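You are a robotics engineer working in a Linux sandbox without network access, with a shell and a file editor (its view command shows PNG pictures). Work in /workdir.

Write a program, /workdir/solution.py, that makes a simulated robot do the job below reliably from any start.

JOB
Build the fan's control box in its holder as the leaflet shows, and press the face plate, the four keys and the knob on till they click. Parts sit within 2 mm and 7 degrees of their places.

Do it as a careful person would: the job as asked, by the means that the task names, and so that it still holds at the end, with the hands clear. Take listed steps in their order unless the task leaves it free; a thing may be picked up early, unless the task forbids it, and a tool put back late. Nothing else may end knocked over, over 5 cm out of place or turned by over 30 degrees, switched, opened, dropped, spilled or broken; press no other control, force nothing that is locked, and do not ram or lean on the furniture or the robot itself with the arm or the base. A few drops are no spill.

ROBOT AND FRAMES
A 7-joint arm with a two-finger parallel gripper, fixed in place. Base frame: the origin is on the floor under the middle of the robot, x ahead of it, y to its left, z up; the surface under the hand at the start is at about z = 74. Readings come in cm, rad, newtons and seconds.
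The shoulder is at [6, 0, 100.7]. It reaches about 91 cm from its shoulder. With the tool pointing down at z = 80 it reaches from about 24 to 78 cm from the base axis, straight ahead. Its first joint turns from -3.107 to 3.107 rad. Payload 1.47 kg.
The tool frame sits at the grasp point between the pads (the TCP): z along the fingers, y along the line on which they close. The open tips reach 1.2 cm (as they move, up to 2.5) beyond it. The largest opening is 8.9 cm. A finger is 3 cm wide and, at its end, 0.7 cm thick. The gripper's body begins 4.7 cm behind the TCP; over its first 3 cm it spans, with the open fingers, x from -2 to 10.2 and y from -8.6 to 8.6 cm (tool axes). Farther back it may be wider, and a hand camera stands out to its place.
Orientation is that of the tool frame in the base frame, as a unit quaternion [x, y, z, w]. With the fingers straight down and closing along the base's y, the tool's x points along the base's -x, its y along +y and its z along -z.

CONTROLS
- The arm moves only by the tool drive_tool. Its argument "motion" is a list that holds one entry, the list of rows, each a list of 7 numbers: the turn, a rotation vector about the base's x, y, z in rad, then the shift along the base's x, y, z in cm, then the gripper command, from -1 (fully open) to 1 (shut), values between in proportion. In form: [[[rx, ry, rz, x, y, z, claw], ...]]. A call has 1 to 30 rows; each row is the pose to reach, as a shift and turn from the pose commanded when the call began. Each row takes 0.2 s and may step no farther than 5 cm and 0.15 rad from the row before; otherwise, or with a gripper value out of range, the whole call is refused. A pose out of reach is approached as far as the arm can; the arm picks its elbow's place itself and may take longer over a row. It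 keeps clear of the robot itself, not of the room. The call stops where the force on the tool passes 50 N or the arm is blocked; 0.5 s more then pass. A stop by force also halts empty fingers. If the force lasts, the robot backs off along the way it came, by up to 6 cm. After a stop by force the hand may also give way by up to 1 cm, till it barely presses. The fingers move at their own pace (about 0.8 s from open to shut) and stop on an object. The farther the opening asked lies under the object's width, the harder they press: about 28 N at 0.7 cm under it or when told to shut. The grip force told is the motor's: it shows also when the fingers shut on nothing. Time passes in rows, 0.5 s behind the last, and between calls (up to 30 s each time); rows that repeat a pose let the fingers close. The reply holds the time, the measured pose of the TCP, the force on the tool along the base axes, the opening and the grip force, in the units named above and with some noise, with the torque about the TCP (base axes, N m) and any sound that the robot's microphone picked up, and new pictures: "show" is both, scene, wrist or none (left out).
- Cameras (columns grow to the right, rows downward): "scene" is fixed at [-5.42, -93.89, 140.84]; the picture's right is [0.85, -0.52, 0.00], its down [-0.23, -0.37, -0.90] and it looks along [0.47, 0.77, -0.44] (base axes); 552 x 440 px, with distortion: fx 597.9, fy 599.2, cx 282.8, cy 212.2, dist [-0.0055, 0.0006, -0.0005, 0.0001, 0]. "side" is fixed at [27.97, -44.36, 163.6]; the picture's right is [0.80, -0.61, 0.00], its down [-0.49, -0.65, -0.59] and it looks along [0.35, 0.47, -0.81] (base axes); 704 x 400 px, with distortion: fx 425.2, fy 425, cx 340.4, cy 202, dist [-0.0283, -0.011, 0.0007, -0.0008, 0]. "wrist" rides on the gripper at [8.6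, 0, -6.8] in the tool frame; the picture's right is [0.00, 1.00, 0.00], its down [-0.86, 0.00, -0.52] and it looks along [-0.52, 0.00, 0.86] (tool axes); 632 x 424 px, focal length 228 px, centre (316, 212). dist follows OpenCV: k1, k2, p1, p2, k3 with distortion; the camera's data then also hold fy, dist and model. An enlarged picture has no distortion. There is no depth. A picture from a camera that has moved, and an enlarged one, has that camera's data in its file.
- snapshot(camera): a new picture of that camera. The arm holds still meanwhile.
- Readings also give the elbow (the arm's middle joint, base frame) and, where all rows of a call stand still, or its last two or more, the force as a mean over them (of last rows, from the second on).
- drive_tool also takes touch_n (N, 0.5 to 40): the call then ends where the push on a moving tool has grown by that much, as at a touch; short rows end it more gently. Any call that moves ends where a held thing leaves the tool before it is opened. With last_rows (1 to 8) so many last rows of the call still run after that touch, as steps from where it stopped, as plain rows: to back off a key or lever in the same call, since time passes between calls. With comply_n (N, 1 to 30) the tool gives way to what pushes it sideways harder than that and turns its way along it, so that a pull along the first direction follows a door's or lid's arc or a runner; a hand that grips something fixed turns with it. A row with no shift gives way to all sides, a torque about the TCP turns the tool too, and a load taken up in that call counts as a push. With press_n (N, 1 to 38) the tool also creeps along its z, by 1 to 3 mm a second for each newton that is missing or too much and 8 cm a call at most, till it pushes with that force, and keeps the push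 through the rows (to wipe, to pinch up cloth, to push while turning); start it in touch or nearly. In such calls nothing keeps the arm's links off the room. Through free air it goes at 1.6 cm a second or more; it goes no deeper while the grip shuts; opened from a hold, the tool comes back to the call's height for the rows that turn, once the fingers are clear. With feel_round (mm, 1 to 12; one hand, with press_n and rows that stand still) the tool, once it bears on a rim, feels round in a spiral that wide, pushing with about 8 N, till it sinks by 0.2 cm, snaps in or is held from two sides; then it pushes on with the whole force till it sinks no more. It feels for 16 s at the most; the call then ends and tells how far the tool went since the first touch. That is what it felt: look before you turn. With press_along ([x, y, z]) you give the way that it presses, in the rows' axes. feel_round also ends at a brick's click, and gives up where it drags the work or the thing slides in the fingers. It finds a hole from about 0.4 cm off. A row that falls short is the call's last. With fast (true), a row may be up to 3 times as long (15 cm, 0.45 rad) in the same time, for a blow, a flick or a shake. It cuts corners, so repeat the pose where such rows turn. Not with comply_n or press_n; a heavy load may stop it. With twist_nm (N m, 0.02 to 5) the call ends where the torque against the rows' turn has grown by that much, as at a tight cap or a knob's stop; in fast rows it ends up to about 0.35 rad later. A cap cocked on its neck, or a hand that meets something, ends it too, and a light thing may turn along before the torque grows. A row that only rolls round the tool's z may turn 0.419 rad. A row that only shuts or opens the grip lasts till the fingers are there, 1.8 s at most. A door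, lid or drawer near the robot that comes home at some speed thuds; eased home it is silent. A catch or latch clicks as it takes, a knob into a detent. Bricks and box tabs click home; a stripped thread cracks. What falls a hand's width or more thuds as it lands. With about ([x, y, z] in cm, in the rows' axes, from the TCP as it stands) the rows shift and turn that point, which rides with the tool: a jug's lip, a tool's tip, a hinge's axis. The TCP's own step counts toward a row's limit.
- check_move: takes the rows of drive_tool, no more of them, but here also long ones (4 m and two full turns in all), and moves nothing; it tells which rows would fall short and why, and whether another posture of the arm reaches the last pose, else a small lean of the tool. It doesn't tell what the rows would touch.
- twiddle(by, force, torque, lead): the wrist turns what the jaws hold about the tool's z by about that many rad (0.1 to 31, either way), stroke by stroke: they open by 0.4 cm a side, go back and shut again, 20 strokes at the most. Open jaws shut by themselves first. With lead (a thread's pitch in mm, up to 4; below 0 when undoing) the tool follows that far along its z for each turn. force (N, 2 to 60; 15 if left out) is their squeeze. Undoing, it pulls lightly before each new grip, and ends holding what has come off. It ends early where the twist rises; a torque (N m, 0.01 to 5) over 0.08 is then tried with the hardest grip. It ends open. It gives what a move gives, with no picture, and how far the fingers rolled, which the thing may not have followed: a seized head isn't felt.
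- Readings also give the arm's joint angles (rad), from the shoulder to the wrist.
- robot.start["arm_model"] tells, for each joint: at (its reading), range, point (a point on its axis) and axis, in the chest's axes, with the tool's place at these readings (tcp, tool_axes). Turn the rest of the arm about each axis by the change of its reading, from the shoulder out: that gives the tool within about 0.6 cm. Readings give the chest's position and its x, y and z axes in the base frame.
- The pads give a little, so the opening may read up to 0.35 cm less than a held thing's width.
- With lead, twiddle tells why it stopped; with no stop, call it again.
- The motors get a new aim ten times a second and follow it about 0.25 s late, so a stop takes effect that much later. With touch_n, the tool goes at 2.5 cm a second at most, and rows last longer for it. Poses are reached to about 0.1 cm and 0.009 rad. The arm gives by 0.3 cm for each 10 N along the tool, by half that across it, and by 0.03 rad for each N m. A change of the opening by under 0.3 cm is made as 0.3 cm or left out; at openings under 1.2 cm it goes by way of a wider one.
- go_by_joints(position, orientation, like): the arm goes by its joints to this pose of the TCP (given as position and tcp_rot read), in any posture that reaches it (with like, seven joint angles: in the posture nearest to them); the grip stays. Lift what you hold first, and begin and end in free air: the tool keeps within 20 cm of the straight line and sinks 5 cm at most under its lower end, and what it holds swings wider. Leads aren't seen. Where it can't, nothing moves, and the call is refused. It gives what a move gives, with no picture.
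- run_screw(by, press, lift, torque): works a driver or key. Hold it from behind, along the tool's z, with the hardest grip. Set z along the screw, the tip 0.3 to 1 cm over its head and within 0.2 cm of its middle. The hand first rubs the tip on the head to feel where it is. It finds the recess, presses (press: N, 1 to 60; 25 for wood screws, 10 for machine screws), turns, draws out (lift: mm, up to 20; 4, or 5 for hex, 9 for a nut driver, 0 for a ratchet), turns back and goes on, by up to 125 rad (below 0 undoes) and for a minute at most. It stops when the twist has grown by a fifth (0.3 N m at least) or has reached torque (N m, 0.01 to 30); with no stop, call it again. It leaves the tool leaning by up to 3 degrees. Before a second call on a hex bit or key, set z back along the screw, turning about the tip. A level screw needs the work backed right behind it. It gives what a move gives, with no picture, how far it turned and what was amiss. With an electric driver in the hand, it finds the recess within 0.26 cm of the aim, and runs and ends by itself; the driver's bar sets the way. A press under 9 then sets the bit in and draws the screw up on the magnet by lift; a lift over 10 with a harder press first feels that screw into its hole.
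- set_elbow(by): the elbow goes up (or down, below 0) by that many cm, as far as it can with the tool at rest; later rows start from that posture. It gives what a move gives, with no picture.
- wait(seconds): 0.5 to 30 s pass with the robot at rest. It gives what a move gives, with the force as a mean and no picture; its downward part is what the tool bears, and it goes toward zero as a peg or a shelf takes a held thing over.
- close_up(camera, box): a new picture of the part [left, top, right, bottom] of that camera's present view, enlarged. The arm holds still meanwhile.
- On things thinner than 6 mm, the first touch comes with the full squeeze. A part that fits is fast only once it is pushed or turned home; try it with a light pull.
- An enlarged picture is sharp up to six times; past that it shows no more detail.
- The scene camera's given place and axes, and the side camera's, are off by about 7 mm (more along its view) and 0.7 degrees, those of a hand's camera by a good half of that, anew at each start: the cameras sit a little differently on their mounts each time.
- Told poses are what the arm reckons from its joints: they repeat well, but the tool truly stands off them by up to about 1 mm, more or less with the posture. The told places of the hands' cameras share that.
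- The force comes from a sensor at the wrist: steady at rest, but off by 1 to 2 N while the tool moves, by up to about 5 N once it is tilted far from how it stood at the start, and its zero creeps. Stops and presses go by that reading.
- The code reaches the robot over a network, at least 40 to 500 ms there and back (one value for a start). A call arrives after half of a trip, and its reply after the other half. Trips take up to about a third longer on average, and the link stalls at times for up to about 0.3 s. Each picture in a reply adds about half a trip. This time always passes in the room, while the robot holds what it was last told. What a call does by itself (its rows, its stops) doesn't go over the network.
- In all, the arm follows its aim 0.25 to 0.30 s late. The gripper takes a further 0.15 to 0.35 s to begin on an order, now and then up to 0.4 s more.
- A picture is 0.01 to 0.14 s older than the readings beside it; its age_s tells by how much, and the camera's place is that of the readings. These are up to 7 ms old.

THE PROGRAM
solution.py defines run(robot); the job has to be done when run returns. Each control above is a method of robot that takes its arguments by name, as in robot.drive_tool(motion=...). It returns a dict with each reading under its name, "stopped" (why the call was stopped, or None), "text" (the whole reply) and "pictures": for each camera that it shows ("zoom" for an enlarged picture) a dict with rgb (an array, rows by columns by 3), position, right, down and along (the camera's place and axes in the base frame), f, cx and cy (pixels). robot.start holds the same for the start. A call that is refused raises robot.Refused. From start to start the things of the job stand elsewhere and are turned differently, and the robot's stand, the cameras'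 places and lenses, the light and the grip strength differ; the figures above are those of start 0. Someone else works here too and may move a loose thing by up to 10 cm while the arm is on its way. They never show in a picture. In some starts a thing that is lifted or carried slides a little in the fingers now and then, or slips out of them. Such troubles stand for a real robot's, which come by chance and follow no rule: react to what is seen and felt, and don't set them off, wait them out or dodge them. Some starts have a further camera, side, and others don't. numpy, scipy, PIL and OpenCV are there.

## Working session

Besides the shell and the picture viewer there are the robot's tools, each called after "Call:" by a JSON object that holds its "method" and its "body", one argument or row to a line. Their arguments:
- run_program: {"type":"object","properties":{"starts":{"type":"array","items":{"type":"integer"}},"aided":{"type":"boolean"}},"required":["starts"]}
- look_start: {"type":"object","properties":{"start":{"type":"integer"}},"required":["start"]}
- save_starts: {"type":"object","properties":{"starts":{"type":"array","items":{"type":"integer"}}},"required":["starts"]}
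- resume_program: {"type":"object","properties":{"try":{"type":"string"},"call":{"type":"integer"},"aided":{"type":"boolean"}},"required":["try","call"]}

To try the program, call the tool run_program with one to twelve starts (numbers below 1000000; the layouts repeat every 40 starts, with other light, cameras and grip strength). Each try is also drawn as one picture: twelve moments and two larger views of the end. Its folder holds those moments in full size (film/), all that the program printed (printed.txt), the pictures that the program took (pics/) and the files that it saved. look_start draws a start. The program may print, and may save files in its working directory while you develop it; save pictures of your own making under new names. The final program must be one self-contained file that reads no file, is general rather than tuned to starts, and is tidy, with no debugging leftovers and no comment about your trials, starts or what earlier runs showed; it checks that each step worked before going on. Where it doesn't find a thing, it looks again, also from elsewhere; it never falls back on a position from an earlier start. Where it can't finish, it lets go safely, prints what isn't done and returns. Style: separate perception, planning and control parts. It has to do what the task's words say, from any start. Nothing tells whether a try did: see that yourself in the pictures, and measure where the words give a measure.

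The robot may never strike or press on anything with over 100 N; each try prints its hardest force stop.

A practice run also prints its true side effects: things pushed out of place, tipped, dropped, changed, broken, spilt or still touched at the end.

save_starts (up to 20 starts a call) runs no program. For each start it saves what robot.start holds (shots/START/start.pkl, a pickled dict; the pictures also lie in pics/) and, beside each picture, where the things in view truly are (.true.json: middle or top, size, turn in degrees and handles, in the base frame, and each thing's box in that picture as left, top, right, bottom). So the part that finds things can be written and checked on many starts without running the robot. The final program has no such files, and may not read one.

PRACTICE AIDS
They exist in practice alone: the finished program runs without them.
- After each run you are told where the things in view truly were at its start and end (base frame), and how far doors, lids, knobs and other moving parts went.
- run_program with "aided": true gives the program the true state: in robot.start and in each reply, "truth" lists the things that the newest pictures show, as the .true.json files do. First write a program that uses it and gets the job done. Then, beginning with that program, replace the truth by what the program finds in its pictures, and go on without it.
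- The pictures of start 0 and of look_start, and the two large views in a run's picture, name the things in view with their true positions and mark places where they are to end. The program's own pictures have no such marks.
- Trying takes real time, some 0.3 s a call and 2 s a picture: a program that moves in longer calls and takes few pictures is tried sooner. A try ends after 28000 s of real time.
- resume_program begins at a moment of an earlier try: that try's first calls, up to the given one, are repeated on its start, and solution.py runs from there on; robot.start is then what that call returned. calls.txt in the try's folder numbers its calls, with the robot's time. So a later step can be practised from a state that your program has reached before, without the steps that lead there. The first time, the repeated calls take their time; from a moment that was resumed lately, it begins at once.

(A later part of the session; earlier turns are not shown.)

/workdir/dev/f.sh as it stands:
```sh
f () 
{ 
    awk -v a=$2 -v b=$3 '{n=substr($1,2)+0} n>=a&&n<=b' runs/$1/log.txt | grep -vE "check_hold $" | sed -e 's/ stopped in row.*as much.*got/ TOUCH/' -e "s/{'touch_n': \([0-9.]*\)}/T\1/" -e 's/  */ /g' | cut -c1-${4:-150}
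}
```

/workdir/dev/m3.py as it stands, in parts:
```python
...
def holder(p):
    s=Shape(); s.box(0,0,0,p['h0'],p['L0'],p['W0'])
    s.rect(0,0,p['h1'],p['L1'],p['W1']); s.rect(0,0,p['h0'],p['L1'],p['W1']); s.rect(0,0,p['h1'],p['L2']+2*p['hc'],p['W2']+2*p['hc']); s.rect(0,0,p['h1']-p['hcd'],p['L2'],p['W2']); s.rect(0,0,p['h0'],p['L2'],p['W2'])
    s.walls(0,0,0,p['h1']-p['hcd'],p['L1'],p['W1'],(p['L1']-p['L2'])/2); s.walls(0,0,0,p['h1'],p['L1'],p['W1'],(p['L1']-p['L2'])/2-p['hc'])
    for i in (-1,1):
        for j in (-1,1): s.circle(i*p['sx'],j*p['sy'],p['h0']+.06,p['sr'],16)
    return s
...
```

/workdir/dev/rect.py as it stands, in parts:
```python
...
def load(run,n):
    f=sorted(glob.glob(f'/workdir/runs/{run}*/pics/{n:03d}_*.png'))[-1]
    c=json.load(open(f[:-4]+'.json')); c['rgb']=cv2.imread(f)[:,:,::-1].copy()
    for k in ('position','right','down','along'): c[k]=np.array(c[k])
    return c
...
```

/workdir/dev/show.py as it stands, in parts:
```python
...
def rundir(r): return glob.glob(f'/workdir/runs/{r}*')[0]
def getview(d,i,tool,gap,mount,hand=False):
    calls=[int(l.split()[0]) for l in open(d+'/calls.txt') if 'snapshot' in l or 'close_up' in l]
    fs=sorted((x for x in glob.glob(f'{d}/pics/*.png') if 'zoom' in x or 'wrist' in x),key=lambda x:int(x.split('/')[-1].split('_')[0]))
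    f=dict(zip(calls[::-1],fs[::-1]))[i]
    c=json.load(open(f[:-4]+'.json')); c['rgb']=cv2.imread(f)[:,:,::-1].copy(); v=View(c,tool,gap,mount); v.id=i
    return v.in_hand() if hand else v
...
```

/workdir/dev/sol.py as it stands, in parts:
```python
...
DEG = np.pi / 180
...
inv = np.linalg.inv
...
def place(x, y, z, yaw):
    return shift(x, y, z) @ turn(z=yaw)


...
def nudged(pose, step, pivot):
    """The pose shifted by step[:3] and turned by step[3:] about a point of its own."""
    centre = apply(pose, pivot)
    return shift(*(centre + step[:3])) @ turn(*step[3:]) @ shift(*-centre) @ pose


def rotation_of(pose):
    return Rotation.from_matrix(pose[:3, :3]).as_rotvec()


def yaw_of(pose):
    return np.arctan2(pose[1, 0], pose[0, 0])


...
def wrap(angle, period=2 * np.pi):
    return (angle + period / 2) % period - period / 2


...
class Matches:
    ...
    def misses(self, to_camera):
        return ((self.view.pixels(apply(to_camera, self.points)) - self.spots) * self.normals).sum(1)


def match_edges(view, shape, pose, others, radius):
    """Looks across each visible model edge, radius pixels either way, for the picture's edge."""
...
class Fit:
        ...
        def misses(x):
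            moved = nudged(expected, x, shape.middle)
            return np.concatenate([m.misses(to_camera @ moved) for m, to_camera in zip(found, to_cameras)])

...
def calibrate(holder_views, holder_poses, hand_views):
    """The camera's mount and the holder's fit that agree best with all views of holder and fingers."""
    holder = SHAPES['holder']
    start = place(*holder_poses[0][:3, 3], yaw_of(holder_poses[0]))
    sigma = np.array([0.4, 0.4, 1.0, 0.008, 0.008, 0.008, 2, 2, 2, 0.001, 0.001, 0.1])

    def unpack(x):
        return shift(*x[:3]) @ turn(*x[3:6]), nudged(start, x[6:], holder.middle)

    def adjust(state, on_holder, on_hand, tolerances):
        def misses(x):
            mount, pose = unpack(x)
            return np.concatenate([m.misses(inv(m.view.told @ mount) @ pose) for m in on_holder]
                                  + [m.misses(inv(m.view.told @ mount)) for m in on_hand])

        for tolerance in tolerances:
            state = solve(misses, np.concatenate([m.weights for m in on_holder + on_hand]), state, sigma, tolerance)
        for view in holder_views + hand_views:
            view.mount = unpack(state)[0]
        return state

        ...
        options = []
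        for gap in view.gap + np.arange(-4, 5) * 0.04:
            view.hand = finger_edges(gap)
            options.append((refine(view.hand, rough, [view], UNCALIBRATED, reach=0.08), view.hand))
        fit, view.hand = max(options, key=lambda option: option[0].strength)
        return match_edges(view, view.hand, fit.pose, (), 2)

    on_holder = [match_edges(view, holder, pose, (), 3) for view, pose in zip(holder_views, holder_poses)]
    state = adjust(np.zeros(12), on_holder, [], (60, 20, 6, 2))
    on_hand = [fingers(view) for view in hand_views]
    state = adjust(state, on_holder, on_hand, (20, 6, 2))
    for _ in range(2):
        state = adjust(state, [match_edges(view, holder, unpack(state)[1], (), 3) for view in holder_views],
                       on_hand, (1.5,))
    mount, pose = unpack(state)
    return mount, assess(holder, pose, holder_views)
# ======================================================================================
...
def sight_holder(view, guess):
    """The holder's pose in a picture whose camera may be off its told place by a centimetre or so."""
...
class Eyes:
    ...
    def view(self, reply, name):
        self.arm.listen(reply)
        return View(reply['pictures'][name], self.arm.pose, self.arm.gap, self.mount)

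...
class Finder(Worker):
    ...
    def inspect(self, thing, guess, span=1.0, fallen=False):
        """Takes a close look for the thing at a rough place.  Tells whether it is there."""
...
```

```bash
cd /workdir; . dev/f.sh; f 026_start0 303 384 130
```

```text
[303] fit#256 sits_at bar v[303] (61.213,11.093,76.577|-90.07) s0.87/0.86
[303] = in_seat True
[303] STATE 6 call 303 cpu 35 t 538.7 MB 353
[303] build_in orange contact x0.6
[303] pick contact grasp(0.000,-1.150,3.897|-90.00) w1.2 o1.9
[304] drive 1 [61.21, 11.09, 84.87] F [-0.6, 0.0, -0.6] gap 1.82 
[304] look_over contact (62.434,-9.025,78.218|179.65)
[306] fit#257 look_over contact v[306] (63.469,-9.074,74.321|-90.26) s0.63/0.62
[308] drive 9 T5 [62.47, -9.02, 79.73] F [-0.7, 0.6, -0.5] gap 1.82 
[309] fit#258 pinpoint contact v[306, 309] (63.526,-9.004,74.285|-90.27 t0.9,-1.4) s0.75/0.75
[309] fit#259 pinpoint contact v[306, 309] (63.473,-9.031,74.288|-90.22) s0.58/0.69
[309] = look_over True
[309] lower_round contact grasp(0.000,-1.150,3.897|-90.00) w1.2 o1.9
[310] drive 3 [62.26, -9.12, 79.74] [1.0, -0.007, 0.013, -0.008] F [-0.9, 0.8, -0.7] gap 1.82 
[311] drive 8 T3 [62.28, -9.0, 78.14] F [-0.8, 0.3, -0.5] gap 1.82 
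[311] = lower_round True
[312] drive 1 [62.28, -8.99, 78.14] F [-0.7, 0.5, -0.5] gap 1.22 
[313] fit#260 pick contact v[313] (-1.160,0.035,-3.885|89.99 t0.0,-0.1) s0.88/0.81
[314] insert orange contact x0.6
[316] fit#261 follow_slide contact v[316] (-1.187,0.018,-3.884|89.99 t-0.0,0.3) s0.85/0.85
[316] fit#262 follow_slide contact v[316] (-0.485,0.023,-4.695|89.99 t0.0,-9.7) s0.74/0.74
[318] drive 10 T5 [58.14, 7.52, 80.68] F [-0.7, 0.8, -0.4] gap 1.22 
[319] fit#263 follow_slide contact v[319] (-1.155,0.023,-3.849|89.99 t0.0,-0.1) s0.74/0.70
[319] fit#264 follow_slide contact v[319] (-0.419,0.031,-3.746|89.98 t-0.0,-19.9) s0.87/0.87
[319] fit#265 locate_base case v[319] (61.046,8.007,74.942|-90.23) s0.89/0.88
[321] drive 13 T6 [57.64, 7.41, 79.3] F [-1.0, 0.1, 0.1] gap 1.22 TOUCH
[322] drive 3 [57.51, 7.49, 80.16] [0.985, -0.002, 0.171, 0.0] F [-0.6, -0.1, -0.9] gap 1.22 
[323] fit#266 follow_slide contact v[323] (-0.440,0.023,-3.743|89.98 t0.0,-19.7) s0.74/0.67
[323] fit#267 follow_slide contact v[323] (-0.822,0.026,-3.862|89.97 t-0.0,-19.2) s0.88/0.84
[323] fit#268 locate_base case v[323] (60.965,8.017,74.942|-90.25) s0.77/0.76
[324] drive 3 [57.11, 7.46, 79.95] [0.985, -0.002, 0.171, 0.0] F [-0.9, 0.3, -0.8] gap 1.22 
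[325] drive 13 T6 [57.19, 7.43, 79.46] F [-0.8, 0.4, -0.4] gap 1.22 TOUCH
[326] drive 3 [57.01, 7.49, 80.19] [0.986, -0.002, 0.168, 0.001] F [-0.3, 0.7, -0.6] gap 1.22 
[327] fit#269 follow_slide contact v[327] (-0.826,0.026,-3.852|89.96 t-0.0,-18.6) s0.81/0.72
[327] fit#270 follow_slide contact v[327] (-1.265,0.023,-4.161|89.97 t0.0,-1.5) s0.84/0.84
[327] fit#271 locate_base case v[327] (61.075,8.007,74.943|-90.31) s0.83/0.82
[329] drive 13 T6 [57.92, 7.47, 79.15] F [-0.6, -0.4, -0.5] gap 1.22 
[330] drive 1 [57.91, 7.48, 79.14] F [-0.6, 0.1, -0.6] gap 1.79 
[331] in_seat contact 0.0
[332] fit#272 sits_at contact v[332] (59.185,7.475,75.344|-90.12) s0.98/0.98
[332] = in_seat True
[332] STATE 7 call 332 cpu 36 t 582.7 MB 353
[332] build_in orange contact x-1.8
[332] pick contact grasp(0.000,-1.150,3.897|-90.00) w1.2 o1.9
[333] drive 1 [57.89, 7.51, 83.03] F [-0.6, 0.3, -0.8] gap 1.79 
[333] look_over contact (62.416,-12.025,78.218|179.65)
[335] fit#273 look_over contact v[335] (63.485,-12.059,74.321|-92.82) s0.78/0.76
[337] drive 9 T5 [62.45, -12.11, 79.75] F [-0.9, 0.5, -0.7] gap 1.79 
[338] fit#274 pinpoint contact v[335, 338] (63.525,-12.007,74.257|-90.51 t0.4,-1.3) s0.79/0.80
[338] fit#275 pinpoint contact v[335, 338] (63.503,-12.021,74.294|-90.94) s0.83/0.75
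[338] = look_over True
[338] lower_round contact grasp(0.000,-1.150,3.897|-90.00) w1.2 o1.9
[339] drive 3 [62.37, -12.01, 79.76] [1.0, -0.009, -0.003, 0.002] F [-0.9, 0.3, -0.6] gap 1.79 
[340] drive 8 T3 [62.3, -12.02, 78.21] F [-0.7, 0.5, -0.6] gap 1.79 
[340] = lower_round True
[341] drive 1 [62.31, -12.01, 78.22] F [-0.6, 0.5, -0.6] gap 1.22 
[342] fit#276 pick contact v[342] (-1.149,-0.027,-3.933|90.00 t-0.0,-0.3) s0.92/0.82
[343] insert orange contact x-1.8
[345] fit#277 follow_slide contact v[345] (-1.171,-0.027,-3.940|90.00 t0.0,0.3) s0.86/0.86
[345] fit#278 follow_slide contact v[345] (-0.452,-0.020,-4.805|90.00 t-0.0,-9.1) s0.84/0.84
[347] drive 10 T5 [58.15, 9.8, 80.8] F [-0.5, 0.4, -0.5] gap 1.22 
[348] fit#279 follow_slide contact v[348] (-1.176,-0.046,-3.964|90.01 t0.0,0.2) s0.89/0.81
[348] fit#280 follow_slide contact v[348] (-0.122,-0.031,-4.131|90.01 t0.0,-21.0) s0.79/0.79
[348] fit#281 locate_base case v[348] (60.970,8.028,74.942|-90.45) s0.80/0.78
[349] drive 3 [58.04, 9.83, 80.45] [1.0, -0.006, 0.003, 0.0] F [-0.8, 0.1, -0.4] gap 1.22 
[350] drive 13 T6 [58.05, 9.84, 79.2] F [-0.9, 0.6, 0.2] gap 1.22 TOUCH
[351] drive 1 [58.06, 9.85, 79.19] F [-0.8, 0.5, -0.5] gap 1.79 
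[352] in_seat contact 0.0
[353] fit#282 sits_at contact v[353] (59.290,9.829,75.342|-89.61) s0.98/0.98
[353] = in_seat True
[353] STATE 8 call 353 cpu 37 t 615.4 MB 353
[353] build_in orange contact x-4.2
[353] pick contact grasp(0.000,-1.150,3.897|-90.00) w1.2 o2.6
[354] drive 1 [58.04, 9.87, 83.05] F [-0.7, 0.1, -0.8] gap 2.58 
[354] look_over contact (62.398,-15.025,78.218|179.65)
[356] fit#283 look_over contact v[356] (63.484,-15.074,74.321|-90.20) s0.85/0.85
[358] drive 9 T5 [62.41, -15.03, 79.74] F [-0.9, 0.4, -0.6] gap 2.58 
[359] fit#284 pinpoint contact v[356, 359] (63.518,-15.010,74.256|-90.31 t0.9,-1.4) s0.88/0.89
[359] fit#285 pinpoint contact v[356, 359] (63.497,-15.042,74.293|-90.15) s0.72/0.77
[359] = look_over True
[359] lower_round contact grasp(0.000,-1.150,3.897|-90.00) w1.2 o2.6
[360] drive 3 [62.21, -15.15, 79.76] [1.0, -0.004, 0.016, -0.008] F [-0.5, 0.3, -0.5] gap 2.58 
[361] drive 8 T3 [62.34, -15.03, 78.13] F [-0.7, 0.2, -0.5] gap 2.58 
[361] = lower_round True
[362] drive 1 [62.34, -15.03, 78.14] F [-0.8, 0.1, -0.5] gap 1.22 
[363] fit#286 pick contact v[363] (-1.067,0.027,-3.907|89.99 t0.0,0.2) s0.95/0.95
[364] insert orange contact x-4.2
[366] fit#287 follow_slide contact v[366] (-1.106,0.035,-3.940|89.99 t-0.0,0.9) s0.94/0.94
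[366] fit#288 follow_slide contact v[366] (-0.618,0.025,-4.591|89.98 t0.0,-7.9) s0.89/0.89
[368] drive 10 T5 [58.13, 12.23, 80.71] F [-0.7, 0.4, -0.1] gap 1.22 
[369] fit#289 follow_slide contact v[369] (-1.073,0.029,-3.884|89.98 t0.0,0.3) s0.72/0.66
[369] fit#290 follow_slide contact v[369] (0.006,0.011,-4.245|89.99 t0.0,-17.4) s0.82/0.82
[369] fit#291 locate_base case v[369] (60.956,8.063,74.942|-90.47) s0.84/0.83
[371] drive 3 [57.91, 12.3, 80.61] [0.988, -0.006, 0.151, 0.001] F [-1.0, 0.2, -0.9] gap 1.22 
[372] drive 13 T6 [57.98, 12.22, 80.22] F [-0.8, 0.4, -0.4] gap 1.22 TOUCH
[373] drive 3 [57.8, 12.28, 80.86] [0.988, -0.006, 0.153, 0.003] F [-1.0, 0.3, -0.4] gap 1.22 
[374] fit#292 follow_slide contact v[374] (-0.031,-0.001,-4.261|90.01 t0.0,-17.3) s0.74/0.69
[374] fit#293 follow_slide contact v[374] (0.883,-0.001,-4.000|90.01 t0.0,-40.3) s0.80/0.74
[374] fit#294 locate_base case v[374] (61.098,8.038,74.942|-90.46) s0.78/0.78
[375] drive 3 [58.14, 12.34, 80.56] [0.989, -0.002, 0.149, -0.001] F [-0.8, 0.0, -0.5] gap 1.22 
[376] drive 3 [58.07, 12.27, 80.68] [0.988, -0.006, 0.153, 0.003] F [-0.6, 0.6, -0.7] gap 1.22 
[377] drive 13 T6 [58.05, 12.25, 80.23] F [-0.7, 0.7, -0.2] gap 1.22 TOUCH
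[378] drive 3 [58.02, 12.25, 80.88] [0.989, -0.002, 0.149, -0.001] F [-0.7, 0.8, -0.4] gap 1.22 
[379] fit#295 follow_slide contact v[379] (0.009,0.001,-4.224|90.00 t0.0,-18.1) s0.72/0.69
[379] fit#296 follow_slide contact v[379] (-0.231,0.003,-4.517|90.00 t0.0,-17.7) s0.86/0.86
[379] fit#297 locate_base case v[379] (61.091,8.059,74.942|-90.42) s0.79/0.79
[380] drive 3 [57.76, 12.28, 80.76] [0.988, -0.003, 0.154, 0.001] F [-0.6, 0.2, -0.6] gap 1.22 
[381] drive 13 T6 [57.84, 12.31, 79.5] F [-0.2, -0.6, 3.9] gap 1.22 
[382] drive 1 [57.73, 12.27, 79.24] F [-0.6, 0.3, -0.4] gap 1.79 
[383] in_seat contact 0.0
[384] fit#298 sits_at contact v[384] (59.479,12.369,75.341|-90.12) s1.00/1.00
[384] = in_seat True
[384] STATE 9 call 384 cpu 38 t 661.0 MB 353
[384] build_in yellow rail x-3.0
[384] pick rail grasp(-5.100,0.000,4.172|180.00) w0.4 o1.8
```

```bash
cd /workdir; for d in runs/01[7-9]* runs/02[0-3]*; do n=$(grep -c TRUTH $d/log.txt); echo "$d $n $(grep -c 'left the tool' $d/log.txt)"; grep TRUTH $d/log.txt | sed 's/\[ */[/g' | awk '{s=$0; sub(/.*off\(tool\) \[/,"",s); split(s,a,/[] ]+/); if (a[1]^2+a[2]^2+a[3]^2>0.04 || $NF>2) print}' | head -5; done
```

```text
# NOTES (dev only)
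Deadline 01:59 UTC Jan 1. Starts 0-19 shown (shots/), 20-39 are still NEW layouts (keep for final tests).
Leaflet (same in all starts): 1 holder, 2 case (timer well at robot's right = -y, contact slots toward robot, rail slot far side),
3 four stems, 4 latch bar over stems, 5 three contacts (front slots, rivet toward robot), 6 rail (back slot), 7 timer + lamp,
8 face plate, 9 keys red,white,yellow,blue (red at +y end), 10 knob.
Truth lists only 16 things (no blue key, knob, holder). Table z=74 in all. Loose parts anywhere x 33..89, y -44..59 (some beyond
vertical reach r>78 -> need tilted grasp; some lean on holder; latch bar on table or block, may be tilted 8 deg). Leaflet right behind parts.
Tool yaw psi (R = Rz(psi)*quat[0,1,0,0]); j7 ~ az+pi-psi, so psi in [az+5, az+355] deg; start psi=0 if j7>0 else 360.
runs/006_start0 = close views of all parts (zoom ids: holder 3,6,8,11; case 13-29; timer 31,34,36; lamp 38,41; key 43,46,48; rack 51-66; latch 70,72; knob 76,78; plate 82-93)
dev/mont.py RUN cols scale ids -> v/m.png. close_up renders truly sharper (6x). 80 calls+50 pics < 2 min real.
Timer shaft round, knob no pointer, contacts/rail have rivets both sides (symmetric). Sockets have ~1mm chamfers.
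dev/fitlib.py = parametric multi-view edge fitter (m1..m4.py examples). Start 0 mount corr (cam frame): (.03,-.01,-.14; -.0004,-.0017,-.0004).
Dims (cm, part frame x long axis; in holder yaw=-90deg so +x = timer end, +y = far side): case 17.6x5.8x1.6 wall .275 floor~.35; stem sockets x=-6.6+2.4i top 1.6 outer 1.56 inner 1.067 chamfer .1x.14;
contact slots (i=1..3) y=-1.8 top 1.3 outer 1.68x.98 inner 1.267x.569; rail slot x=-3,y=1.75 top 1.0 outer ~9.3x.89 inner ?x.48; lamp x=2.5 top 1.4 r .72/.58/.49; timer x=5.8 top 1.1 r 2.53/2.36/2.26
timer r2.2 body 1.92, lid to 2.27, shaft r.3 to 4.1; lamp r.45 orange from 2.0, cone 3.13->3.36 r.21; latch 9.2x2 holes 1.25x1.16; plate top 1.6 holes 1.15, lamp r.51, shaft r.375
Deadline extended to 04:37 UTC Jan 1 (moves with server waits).
runs/017_start0 0 0
runs/018_start1 0 0
runs/018_start2 5 0
[82]    TRUTH cream switch case off(tool) [0.1  -0.09 -0.45] yaw -90.0 tilt 0
[100]    TRUTH black key stem off(tool) [0.17 -0.06  0.42] yaw -180.0 tilt 1
[104]    TRUTH black key stem off(tool) [-0.7  -0.04  0.41] yaw -179.0 tilt 7
[108]    TRUTH black key stem off(tool) [-0.64 -0.05  0.44] yaw -178.0 tilt 7
[112]    TRUTH black key stem off(tool) [-0.67 -0.09  0.47] yaw -179.0 tilt 7
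runs/018_start3 17 0
[412]    TRUTH white push key off(tool) [-0.05 -0.07  0.05] yaw 89.0 tilt 5
runs/018_start4 17 0
[460]    TRUTH white push key off(tool) [-0.02 -0.05  0.02] yaw -90.0 tilt 5
runs/018_start5 0 2
runs/018_start6 4 0
[86]    TRUTH cream switch case off(tool) [-0.5  -0.08 -0.29] yaw -89.0 tilt 2
[95]    TRUTH cream switch case off(tool) [-0.62 -0.05  0.71] yaw -90.0 tilt 1
[99]    TRUTH cream switch case off(tool) [-0.53 -0.06  0.41] yaw -90.0 tilt 1
runs/019_start1 17 0
[195]    TRUTH copper speed contact off(tool) [-0.06 -0.07  0.18] yaw -90.0 tilt 0
runs/019_start10 0 0
runs/019_start11 0 0
runs/019_start12 0 0
runs/019_start13 0 0
runs/019_start14 20 0
runs/019_start2 0 0
runs/019_start5 0 0
runs/019_start6 0 0
runs/019_start7 12 0
[246]    TRUTH brass contact rail off(tool) [-0.44  0.01 -0.07] yaw 90.0 tilt 3
[250]    TRUTH brass contact rail off(tool) [-0.45  0.04 -0.01] yaw 90.0 tilt 1
[254]    TRUTH brass contact rail off(tool) [-0.39 -0.02  0.09] yaw 90.0 tilt 1
[258]    TRUTH brass contact rail off(tool) [-0.47 -0.01 -0.  ] yaw 90.0 tilt 1
runs/019_start8 0 0
runs/019_start9 0 0
runs/020_start0  
runs/021_start2 17 0
[368]    TRUTH white push key off(tool) [0.18 -0.12  0.01] yaw 90.0 tilt 0
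runs/021_start5 16 4
[261]    TRUTH copper speed contact off(tool) [0.01  0.01 -0.05] yaw -90.0 tilt 5
[279]    TRUTH copper speed contact off(tool) [-0.01  0.01 -0.08] yaw -90.0 tilt 4
[475]    TRUTH white push key off(tool) [-0.2   0.04  0.2 ] yaw -90.0 tilt 3
runs/021_start6 2 0
[104]    TRUTH black key stem off(tool) [0.17 -0.01 -0.13] yaw -91.0 tilt 0
runs/021_start8 17 0
[229]    TRUTH copper speed contact off(tool) [-0.09 -0.06 -0.01] yaw -90.0 tilt 3
runs/021_start9 17 0
runs/022_start6  
runs/023_start17  
runs/023_start6  grep: runs/020_start0/log.txt: No such file or directory
grep: runs/020_start0/log.txt: No such file or directory
grep: runs/020_start0/log.txt: No such file or directory
grep: runs/022_start6/log.txt: No such file or directory
grep: runs/022_start6/log.txt: No such file or directory
grep: runs/022_start6/log.txt: No such file or directory
grep: runs/023_start17/log.txt: No such file or directory
grep: runs/023_start17/log.txt: No such file or directory
grep: runs/023_start17/log.txt: No such file or directory
grep: runs/023_start6/log.txt: No such file or directory
grep: runs/023_start6/log.txt: No such file or directory
grep: runs/023_start6/log.txt: No such file or directory
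```

```bash
cd /workdir; python3 dev/show.py 026_start0 c=4 s=330 p=60 183 184 185 186 263 264 289 290 154 155 298r 298
```

```text
(no output)
```

View /workdir/v/m.png

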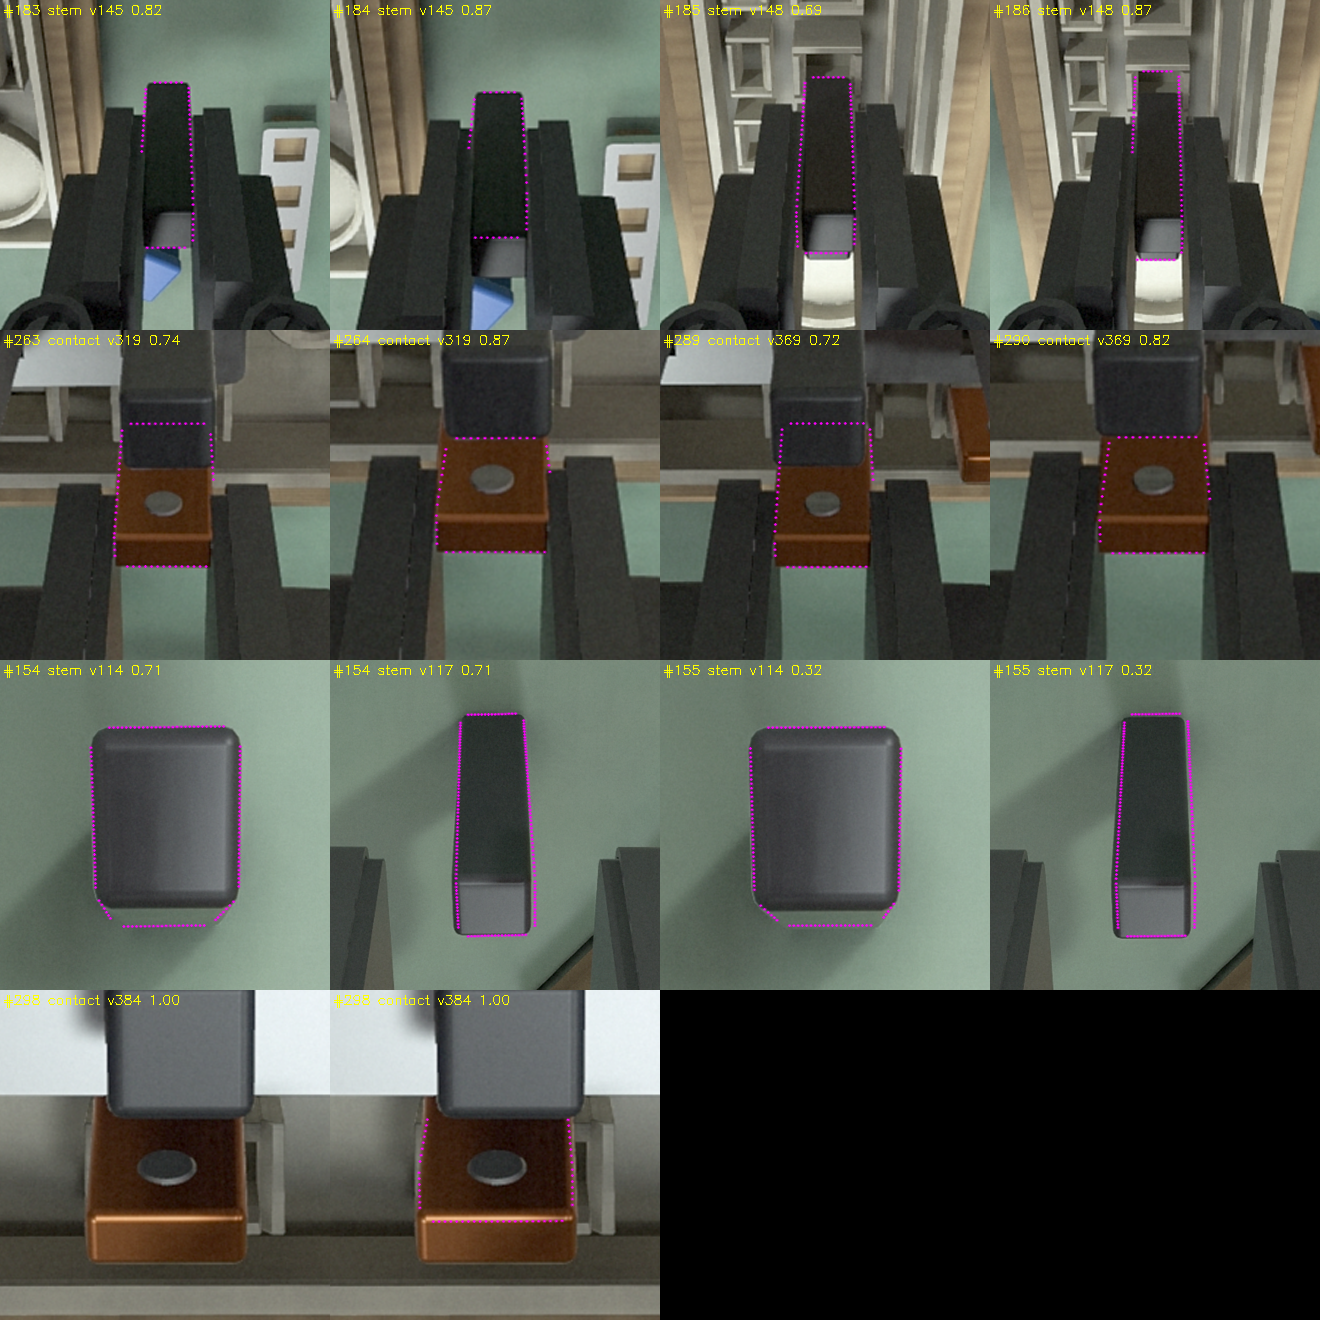

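```bash
cd /workdir; grep -H "mount" runs/017_start0/log.txt runs/026*/log.txt runs/018_start4/log.txt runs/018_start6/log.txt runs/021_start6/log.txt runs/019_start7/log.txt| cut -c1-150; grep -A1 pinpoint runs/017_start0/log.txt | grep pinpoint | cut -c1-120 | sed -n 1,12p; echo; grep pinpoint runs/026_start0/log.txt | cut -c1-120 | sed -n 1,8p;  grep "calibrate\|UNWOUND" runs/026_start0/log.txt | head; grep -n "def check_hold" -A22 dev/src_v2/60_job.py
```

```text
runs/017_start0/log.txt:[34] mount [ 0.111 -0.088 -0.143] [-0.0051 -0.0044 -0.0008] table 73.96771036273095
runs/026_start0/log.txt:[34] mount [ 0.092 -0.126 -0.165] [-0.0074 -0.0052  0.0038] table 73.94116541562857
runs/026_start10/log.txt:[34] mount [-0.329  0.064  0.124] [0.0018 0.0091 0.0066] table 73.94676322197932
runs/026_start4/log.txt:[34] mount [ 0.026 -0.291 -0.336] [ 0.0054  0.0045 -0.0021] table 74.05268081998241
runs/026_start6/log.txt:[34] mount [ 0.01  -0.023  1.439] [ 0.0049 -0.0072  0.0103] table 74.02686587733555
runs/026_start7/log.txt:[34] mount [-0.175  0.007 -0.016] [-0.0109 -0.0023  0.0023] table 74.01808269726214
runs/018_start4/log.txt:[33] mount [ 0.063 -0.267 -0.289] [ 0.0063  0.0034 -0.0019] table 73.99997379344545
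runs/018_start6/log.txt:[34] mount [-0.28  -0.381  0.663] [-0.0108  0.0073  0.0063] table 73.4051776498202
runs/021_start6/log.txt:[33] mount [ 0.014 -0.008  1.461] [ 0.0057 -0.0085  0.0123] table 74.00242446892437
runs/019_start7/log.txt:[33] mount [-0.175 -0.096 -0.034] [-0.0144 -0.0031  0.0034] table 73.98733120340458
[78]   fit#145 pinpoint case v[75, 78] (51.902,29.650,73.949|-86.05 t-0.2,0.6) s0.79/0.80
[78]   fit#146 pinpoint case v[75, 78] (51.913,29.655,73.955|-86.06) s0.80/0.80
[97]   fit#151 pinpoint stem v[94, 97] (70.175,-28.127,73.994|32.82 t0.1,0.2) s0.96/0.98
[97]   fit#152 pinpoint stem v[94, 97] (70.183,-28.139,73.990|33.28) s0.92/0.96
[116]   fit#157 pinpoint stem v[113, 116] (68.874,-12.308,73.998|36.74 t0.2,0.2) s1.00/1.00
[116]   fit#158 pinpoint stem v[113, 116] (68.883,-12.323,73.991|36.89) s1.00/1.00
[134]   fit#163 pinpoint stem v[131, 134] (78.663,-6.055,73.860|71.08 t0.1,-0.3) s0.76/0.87
[134]   fit#164 pinpoint stem v[131, 134] (78.721,-6.085,73.993|71.63) s1.00/1.00
[152]   fit#175 pinpoint stem v[149, 152] (50.858,-3.215,73.970|90.38 t0.1,0.3) s1.00/1.00
[152]   fit#176 pinpoint stem v[149, 152] (50.875,-3.220,73.972|90.58) s1.00/1.00
[170]   fit#181 pinpoint stem v[167, 170] (65.588,-24.510,73.935|41.20 t0.2,0.1) s0.92/0.96
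[170]   fit#182 pinpoint stem v[167, 170] (65.594,-24.523,73.952|41.37) s0.91/0.96

[74]   fit#134 pinpoint case v[71, 74] (51.868,29.687,73.991|-86.44 t-0.3,0.0) s0.78/0.79
[74]   fit#135 pinpoint case v[71, 74] (51.868,29.692,73.979|-86.45) s0.78/0.78
[96]   fit#144 pinpoint stem v[93, 96] (70.211,-28.096,73.980|33.49 t0.9,-0.7) s0.78/0.84
[96]   fit#145 pinpoint stem v[93, 96] (70.188,-28.115,73.952|36.22) s0.64/0.77
[117]   fit#154 pinpoint stem v[114, 117] (68.933,-12.285,73.995|36.43 t0.8,-0.6) s0.71/0.80
[117]   fit#155 pinpoint stem v[114, 117] (68.893,-12.346,73.949|36.05) s0.32/0.61
[138]   fit#180 pinpoint stem v[135, 138] (69.012,-12.345,74.013|36.40 t-0.1,-2.1) s0.61/0.79
[138]   fit#181 pinpoint stem v[135, 138] (68.900,-12.290,73.947|40.97) s0.56/0.68
[1]    UNWOUND [0.368, -0.25, -0.002, 2.204, 0.0, 1.19, 0.003]
[20] calibrate (61.000,8.250,74.000|90.00)
[34]  = calibrate holder
[42]    UNWOUND [0.574, -0.25, 0.002, 2.206, 0.002, 1.189, -0.003]
211:    def check_hold(self, view):
212-        """Follows a slide of the load in the fingers."""
213-        fit = refine(self.load.shape, self.hold, [view.in_hand()], SLID, (), 0.1)
214-        if fit.support < 0.55:
215-            rough = scan(self.load.shape, [nudged(self.hold, np.array([0, 0, 0, 0, pitch, 0]), self.load.shape.middle)
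216-                                           for pitch in np.arange(-15, 16, 3) * DEG], [view.in_hand()], 0.8, (), 0.05, (0, 2))[0]
217-            fit = refine(self.load.shape, rough, [view.in_hand()], SLID, (), 0.1)
218-        if np.abs(apply(fit.pose, self.load.shape.corners) - apply(self.hold, self.load.shape.corners)).max() > 0.12:
219-            self.hold = fit.pose
220-
221-    def set_down(self, grasp):
222-        """Stands the load on a free part of the table."""
223-        thing = self.load
224-        spot = next(plan_set_down(self.scene, thing, self.hold, self.arm.pose[:3, 3], grasp.opening), None)
225-        if spot is None:
226-            raise Stuck(f'there is no room to put the {thing.name} down')
227-        self.travel(shift(z=0.7) @ spot @ inv(self.hold))
228-        self.arm.feel_to(shift(z=-0.5) @ spot @ inv(self.hold), 2, 0.1)
229-        self.release(self.arm.gap)
230-        self.arm.rise(thing.shape.size[2] + 1)
231-        self.inspect(thing, spot)
232-
233-    def bring_near(self, thing):
```

```bash
cd /workdir; cat dev/tcal.py; cat dev/ed.py; nproc
```

```text
from show import *
import time
ims=[]
for r in sys.argv[1:]:
    d=rundir(r); F=pickle.load(open(d+'/fits.pkl','rb')); seen={}
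    for f in F:
        if f['kind']=='holder' and f['caller'] in('calibrate','sight_holder'): seen.setdefault(f['views'][0][0],f)
    l=next(l for l in open(d+'/log.txt') if '] calibrate (' in l); a=l.split('(')[1].replace('|',',').replace(')','').split(','); g=place(*map(float,a[:3]),float(a[3])*DEG)
    V=[getview(d,*f['views'][0]) for f in seen.values()]; t=time.time()
    fits=[sight_holder(v,g) for v in V]
    print(r,[f'{f.support:.2f}' for f in fits],np.round([f.pose[2,3] for f in fits],2),round(time.time()-t,1))
    i=V[-1].id; gp=lambda k: float(next(l for l in open(d+'/log.txt') if l.startswith(f'[{k}]')).split('gap')[1])
    H=[getview(d,i+k+1,V[-1].tool,gp(i+k),np.eye(4)) for k in (1,3)]
    m0,p0=calibrate(V,[f.pose for f in fits],[]); print('  holder only',np.round(m0[:3,3],3),np.round(rotation_of(m0),4),np.round(p0.pose[:3,3],3))
    for v in V: v.mount=np.eye(4)
    m,p=calibrate(V,[f.pose for f in fits],H); p=p.pose; out=[]
    for v in H:
        v=v.in_hand(); best=(0,)
        for g in v.gap+np.arange(-8,9)*.02:
            v.hand=finger_edges(g); best=max(best,(assess(v.hand,np.eye(4),[v]).support,g))
        out.append(f'{best[0]:.2f}@{best[1]-v.gap:+.2f}'); v.hand=finger_edges(best[1]); im=(255*(v.rgb/255.)**.6).astype('u1')
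        for q in visible_edges(v,v.hand,np.eye(4),(),4.)[1]: cv2.circle(im,(int(q[0]*16),int(q[1]*16)),12,(255,0,255),-1,cv2.LINE_AA,4)
        ims.append(im[:330])
    print('  mount      ',np.round(m[:3,3],3),np.round(rotation_of(m),4),np.round(p[:3,3],3),round(yaw_of(p)/DEG,2),[f'{assess(SHAPES["holder"],p,[v]).support:.2f}' for v in V],out)
sheet([ims[k] for k in (4,5,10,11)],2)
def sub(p,*pairs):
    import glob
    p=glob.glob('/workdir/'+p+'*')[0]; s=open(p).read()
    for a,b in zip(pairs[::2],pairs[1::2]):
        assert a in s,(p,a); s=s.replace(a,b)
    open(p,'w').write(s)
def cut(p,a,b,new):
    import glob
    p=glob.glob('/workdir/'+p+'*')[0]; s=open(p).read(); i=s.index(a); j=s.index(b,i) if b else len(s)
    open(p,'w').write(s[:i]+new+s[j:])
2
```

```bash
cd /workdir; cat > dev/tcal2.py <<'EOF'
from show import *
import sol, inspect, time
src=inspect.getsource(sol.calibrate)
def variant(k,st,sr):
    s=src.replace("sigma = np.array([0.4, 0.4, 1.0, 0.008, 0.008, 0.008, 2, 2, 2, 0.001, 0.001, 0.1])",
      f"sigma = np.array([0.4, 0.4, 1.0, 0.008, 0.008, 0.008, 2, 2, 2, 0.001, 0.001, 0.1]+[{st},{st},{st},{sr},{sr},{sr}]*len(holder_views))")
    s=s.replace("nudged(start, x[6:], holder.middle)","nudged(start, x[6:12], holder.middle)")
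    s=s.replace("[m.misses(inv(m.view.told @ mount) @ pose) for m in on_holder]","[m.misses(inv(m.view.told @ mount) @ nudged(pose,e,holder.middle)) for m,e in zip(on_holder,x[12:].reshape(-1,6))]")
    s=s.replace("np.zeros(12)","np.zeros(len(sigma))")
    s=s.replace("np.concatenate([m.weights for m in on_holder + on_hand])",f"np.concatenate([m.weights*{k} for m in on_holder] + [m.weights for m in on_hand])")
    s=s.replace("[match_edges(view, holder, unpack(state)[1], (), 3) for view in holder_views]","[match_edges(view, holder, nudged(unpack(state)[1],e,holder.middle), (), 3) for view,e in zip(holder_views,state[12:].reshape(-1,6))]")
    s=s.replace("return mount, assess","return state, mount, assess")
    g=dict(vars(sol)); exec(s,g); return g['calibrate']
for r in sys.argv[1:]:
    d=rundir(r); F=pickle.load(open(d+'/fits.pkl','rb')); seen={}
    for f in F:
        if f['kind']=='holder' and f['caller'] in('calibrate','sight_holder'): seen.setdefault(f['views'][0][0],f)
    l=next(l for l in open(d+'/log.txt') if '] calibrate (' in l); a=l.split('(')[1].replace('|',',').replace(')','').split(','); g=place(*map(float,a[:3]),float(a[3])*DEG)
    V=[getview(d,*f['views'][0]) for f in seen.values()]
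    fits=[sight_holder(v,g) for v in V]
    i=V[-1].id; gp=lambda k: float(next(l for l in open(d+'/log.txt') if l.startswith(f'[{k}]')).split('gap')[1])
    H=[getview(d,i+k+1,V[-1].tool,gp(i+k),np.eye(4)) for k in (1,3)]
    print(r)
    for opt in ((1,1e-5,1e-7),(0.15,1e-5,1e-7),(1,0.03,0.0007)):
        for v in V+H: v.mount=np.eye(4)
        st,m,p=variant(*opt)(V,[f.pose for f in fits],H); s=p.support; p=p.pose
        print('  ',np.round(m[:3,3],3),np.round(rotation_of(m)*1000,1),np.round(p[:3,3],3),round(wrap(yaw_of(p),np.pi)/DEG%180,2),round(s,2),np.abs(st[12:].reshape(-1,6)[:,:3]).max().round(3))
EOF
cd dev; python3 tcal2.py 017_start0 026_start0 018_start4 026_start4 021_start6 026_start6 019_start7 026_start7 026_start10 2>&1 | tail -40
```

```text
017_start0
   [ 0.068 -0.156 -0.151] [-7.8 -3.2  1.4] [61.055  7.982 73.952] 89.83 0.86 0.0
   [ 0.062 -0.065 -0.376] [-7.4 -2.9  1. ] [61.059  7.979 74.163] 89.87 0.6 0.0
   [ 0.061 -0.038 -0.327] [-5.2 -3.   1. ] [61.049  7.987 74.139] 89.85 0.82 0.063
026_start0
   [ 0.091 -0.112 -0.168] [-6.6 -5.1  3.4] [61.035  7.995 73.972] 89.68 0.85 0.0
   [ 0.049 -0.047 -0.286] [-5.6 -2.6  1.2] [61.036  7.99  74.073] 89.87 0.85 0.0
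   [ 0.06  -0.032 -0.273] [-4.7 -3.4  1.6] [61.031  7.998 74.082] 89.81 0.84 0.044
018_start4
   [ 0.055 -0.301 -0.29 ] [ 5.   3.6 -1.5] [60.971 -1.974 73.989] 89.99 0.87 0.0
   [ 0.048 -0.373 -0.291] [ 2.2  3.5 -0.4] [60.976 -1.973 73.964] 89.92 0.87 0.0
   [ 0.048 -0.352 -0.259] [ 3.5  3.4 -0.4] [60.976 -1.971 73.946] 89.93 0.88 0.015
026_start4
   [ 0.026 -0.309 -0.335] [ 4.7  4.7 -2.6] [60.988 -1.969 74.047] 90.05 0.84 0.0
   [ 0.034 -0.353 -0.262] [ 3.9  4.2 -2. ] [60.992 -1.969 73.985] 90.01 0.85 0.0
   [ 0.036 -0.339 -0.227] [ 4.7  3.9 -1.5] [60.989 -1.965 73.933] 89.97 0.85 0.032
021_start6
   [0.028 0.006 1.454] [ 6.4 -9.1 12.1] [61.034 -2.048 74.029] 89.3 0.82 0.0
   [-0.046 -0.092  1.253] [-0.7 -4.   7.3] [61.042 -2.075 74.148] 89.67 0.66 0.0
   [-0.029 -0.059  1.287] [ 2.5 -5.4  8.1] [61.049 -2.053 74.15 ] 89.59 0.75 0.051
026_start6
   [ 0.002 -0.031  1.438] [ 4.6 -6.9 10.5] [61.053 -2.047 74.025] 89.43 0.83 0.0
   [-0.041 -0.065  1.281] [ 1.1 -3.2  5.6] [61.057 -2.059 74.124] 89.77 0.78 0.0
   [-0.025 -0.05   1.297] [ 2.4 -4.6  6.8] [61.058 -2.05  74.147] 89.68 0.76 0.052
019_start7
   [-0.177 -0.046  0.017] [-11.9  -3.3   3.9] [60.993  7.963 73.964] 89.95 0.83 0.0
   [-0.17  -0.176 -0.206] [-19.4  -3.4   3.7] [60.997  7.96  74.099] 89.94 0.6 0.0
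   [-0.174 -0.095 -0.068] [-14.3  -3.3   3.2] [61.002  7.965 74.027] 89.99 0.79 0.042
026_start7
   [-0.164 -0.    -0.015] [-11.1  -2.6   1.9] [60.979  7.943 74.015] 90.07 0.85 0.0
   [-0.141 -0.105 -0.159] [-16.5  -4.    3.1] [60.981  7.947 74.087] 89.96 0.62 0.0
   [-0.155 -0.016 -0.01 ] [-11.5  -3.2   2.1] [60.984  7.946 74.004] 90.04 0.85 0.027
026_start10
   [-0.329  0.065  0.124] [1.8 9.1 6.5] [61.002 -2.079 73.947] 90.01 0.86 0.0
   [-0.317  0.128  0.19 ] [4.9 8.3 7.2] [60.999 -2.078 73.925] 89.96 0.86 0.0
   [-0.301  0.121  0.209] [4.3 7.1 7.9] [60.991 -2.074 73.875] 89.9 0.77 0.041
```

```bash
cd /workdir/dev; sed -i 's/for opt in ((1,1e-5,1e-7),(0.15,1e-5,1e-7),(1,0.03,0.0007))/for opt in ((1,0.015,0.0004),(1,0.008,0.0003))/' tcal2.py;  python3 tcal2.py 017_start0 026_start0 021_start6 026_start6 019_start7 026_start7 026_start10 2>&1 | tail -40; grep -h "T2 \|'touch_n': 2" ../runs/026_start{4,6,7}/log.txt | head -5 | cut -c1-150
```

```text
017_start0
   [ 0.061 -0.114 -0.174] [-6.4 -3.2  2. ] [61.052  7.986 73.981] 89.79 0.85 0.012
   [ 0.064 -0.14  -0.158] [-7.2 -3.2  1.6] [61.054  7.984 73.962] 89.82 0.86 0.006
026_start0
   [ 0.08  -0.018 -0.21 ] [-3.6 -4.2  1.7] [61.028  7.996 74.031] 89.79 0.85 0.019
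   [ 0.086 -0.087 -0.182] [-5.8 -4.9  3.3] [61.034  7.996 73.989] 89.69 0.84 0.006
021_start6
   [-0.005 -0.013  1.412] [ 5.4 -7.  10.4] [61.039 -2.053 74.052] 89.44 0.82 0.017
   [ 0.013 -0.007  1.432] [ 5.8 -8.2 11.5] [61.037 -2.051 74.038] 89.36 0.81 0.01
026_start6
   [-0.014 -0.032  1.401] [ 4.1 -5.7  9.2] [61.053 -2.049 74.058] 89.52 0.81 0.015
   [-0.005 -0.025  1.429] [ 4.7 -6.4 10.1] [61.052 -2.048 74.035] 89.46 0.82 0.004
019_start7
   [-0.18  -0.057  0.017] [-12.4  -3.    3.3] [60.994  7.964 73.96 ] 89.99 0.82 0.011
   [-0.178 -0.051  0.02 ] [-12.1  -3.2   3.6] [60.993  7.964 73.96 ] 89.97 0.83 0.004
026_start7
   [-0.159 -0.017 -0.012] [-11.7  -2.9   2. ] [60.982  7.944 74.008] 90.06 0.84 0.011
   [-0.162 -0.009 -0.011] [-11.4  -2.7   1.9] [60.98   7.943 74.01 ] 90.07 0.85 0.007
026_start10
   [-0.313  0.081  0.112] [2.  8.2 6.9] [60.999 -2.079 73.957] 89.98 0.85 0.018
   [-0.324  0.087  0.131] [2.6 8.7 7. ] [61.    -2.079 73.947] 89.98 0.87 0.008
[178]    drive 26 {'touch_n': 2} [67.69, 13.19, 77.69]  F [-0.1, -0.3, -0.5] gap 0.99 stopped in row 19: the force on the tool changed by as much as w
[211]    drive 13 {'touch_n': 2} [70.4, -2.36, 76.48]  F [0.4, 0.4, -0.6] gap 3.41 stopped in row 8: the force on the tool changed by as much as was a
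[359]    drive 14 {'touch_n': 2} [78.55, -15.05, 76.77]  F [0.4, 0.0, -1.8] gap 2.29 stopped in row 9: the force on the tool changed by as much as was
[368]    drive 26 {'touch_n': 2} [68.52, 0.15, 76.76]  F [-0.1, -0.3, -2.1] gap 0.92 stopped in row 20: the force on the tool changed by as much as wa
[423]    drive 26 {'touch_n': 2} [44.64, -5.51, 76.67]  F [0.1, 0.1, -1.8] gap 5.81 stopped in row 19: the force on the tool changed by as much as was
```

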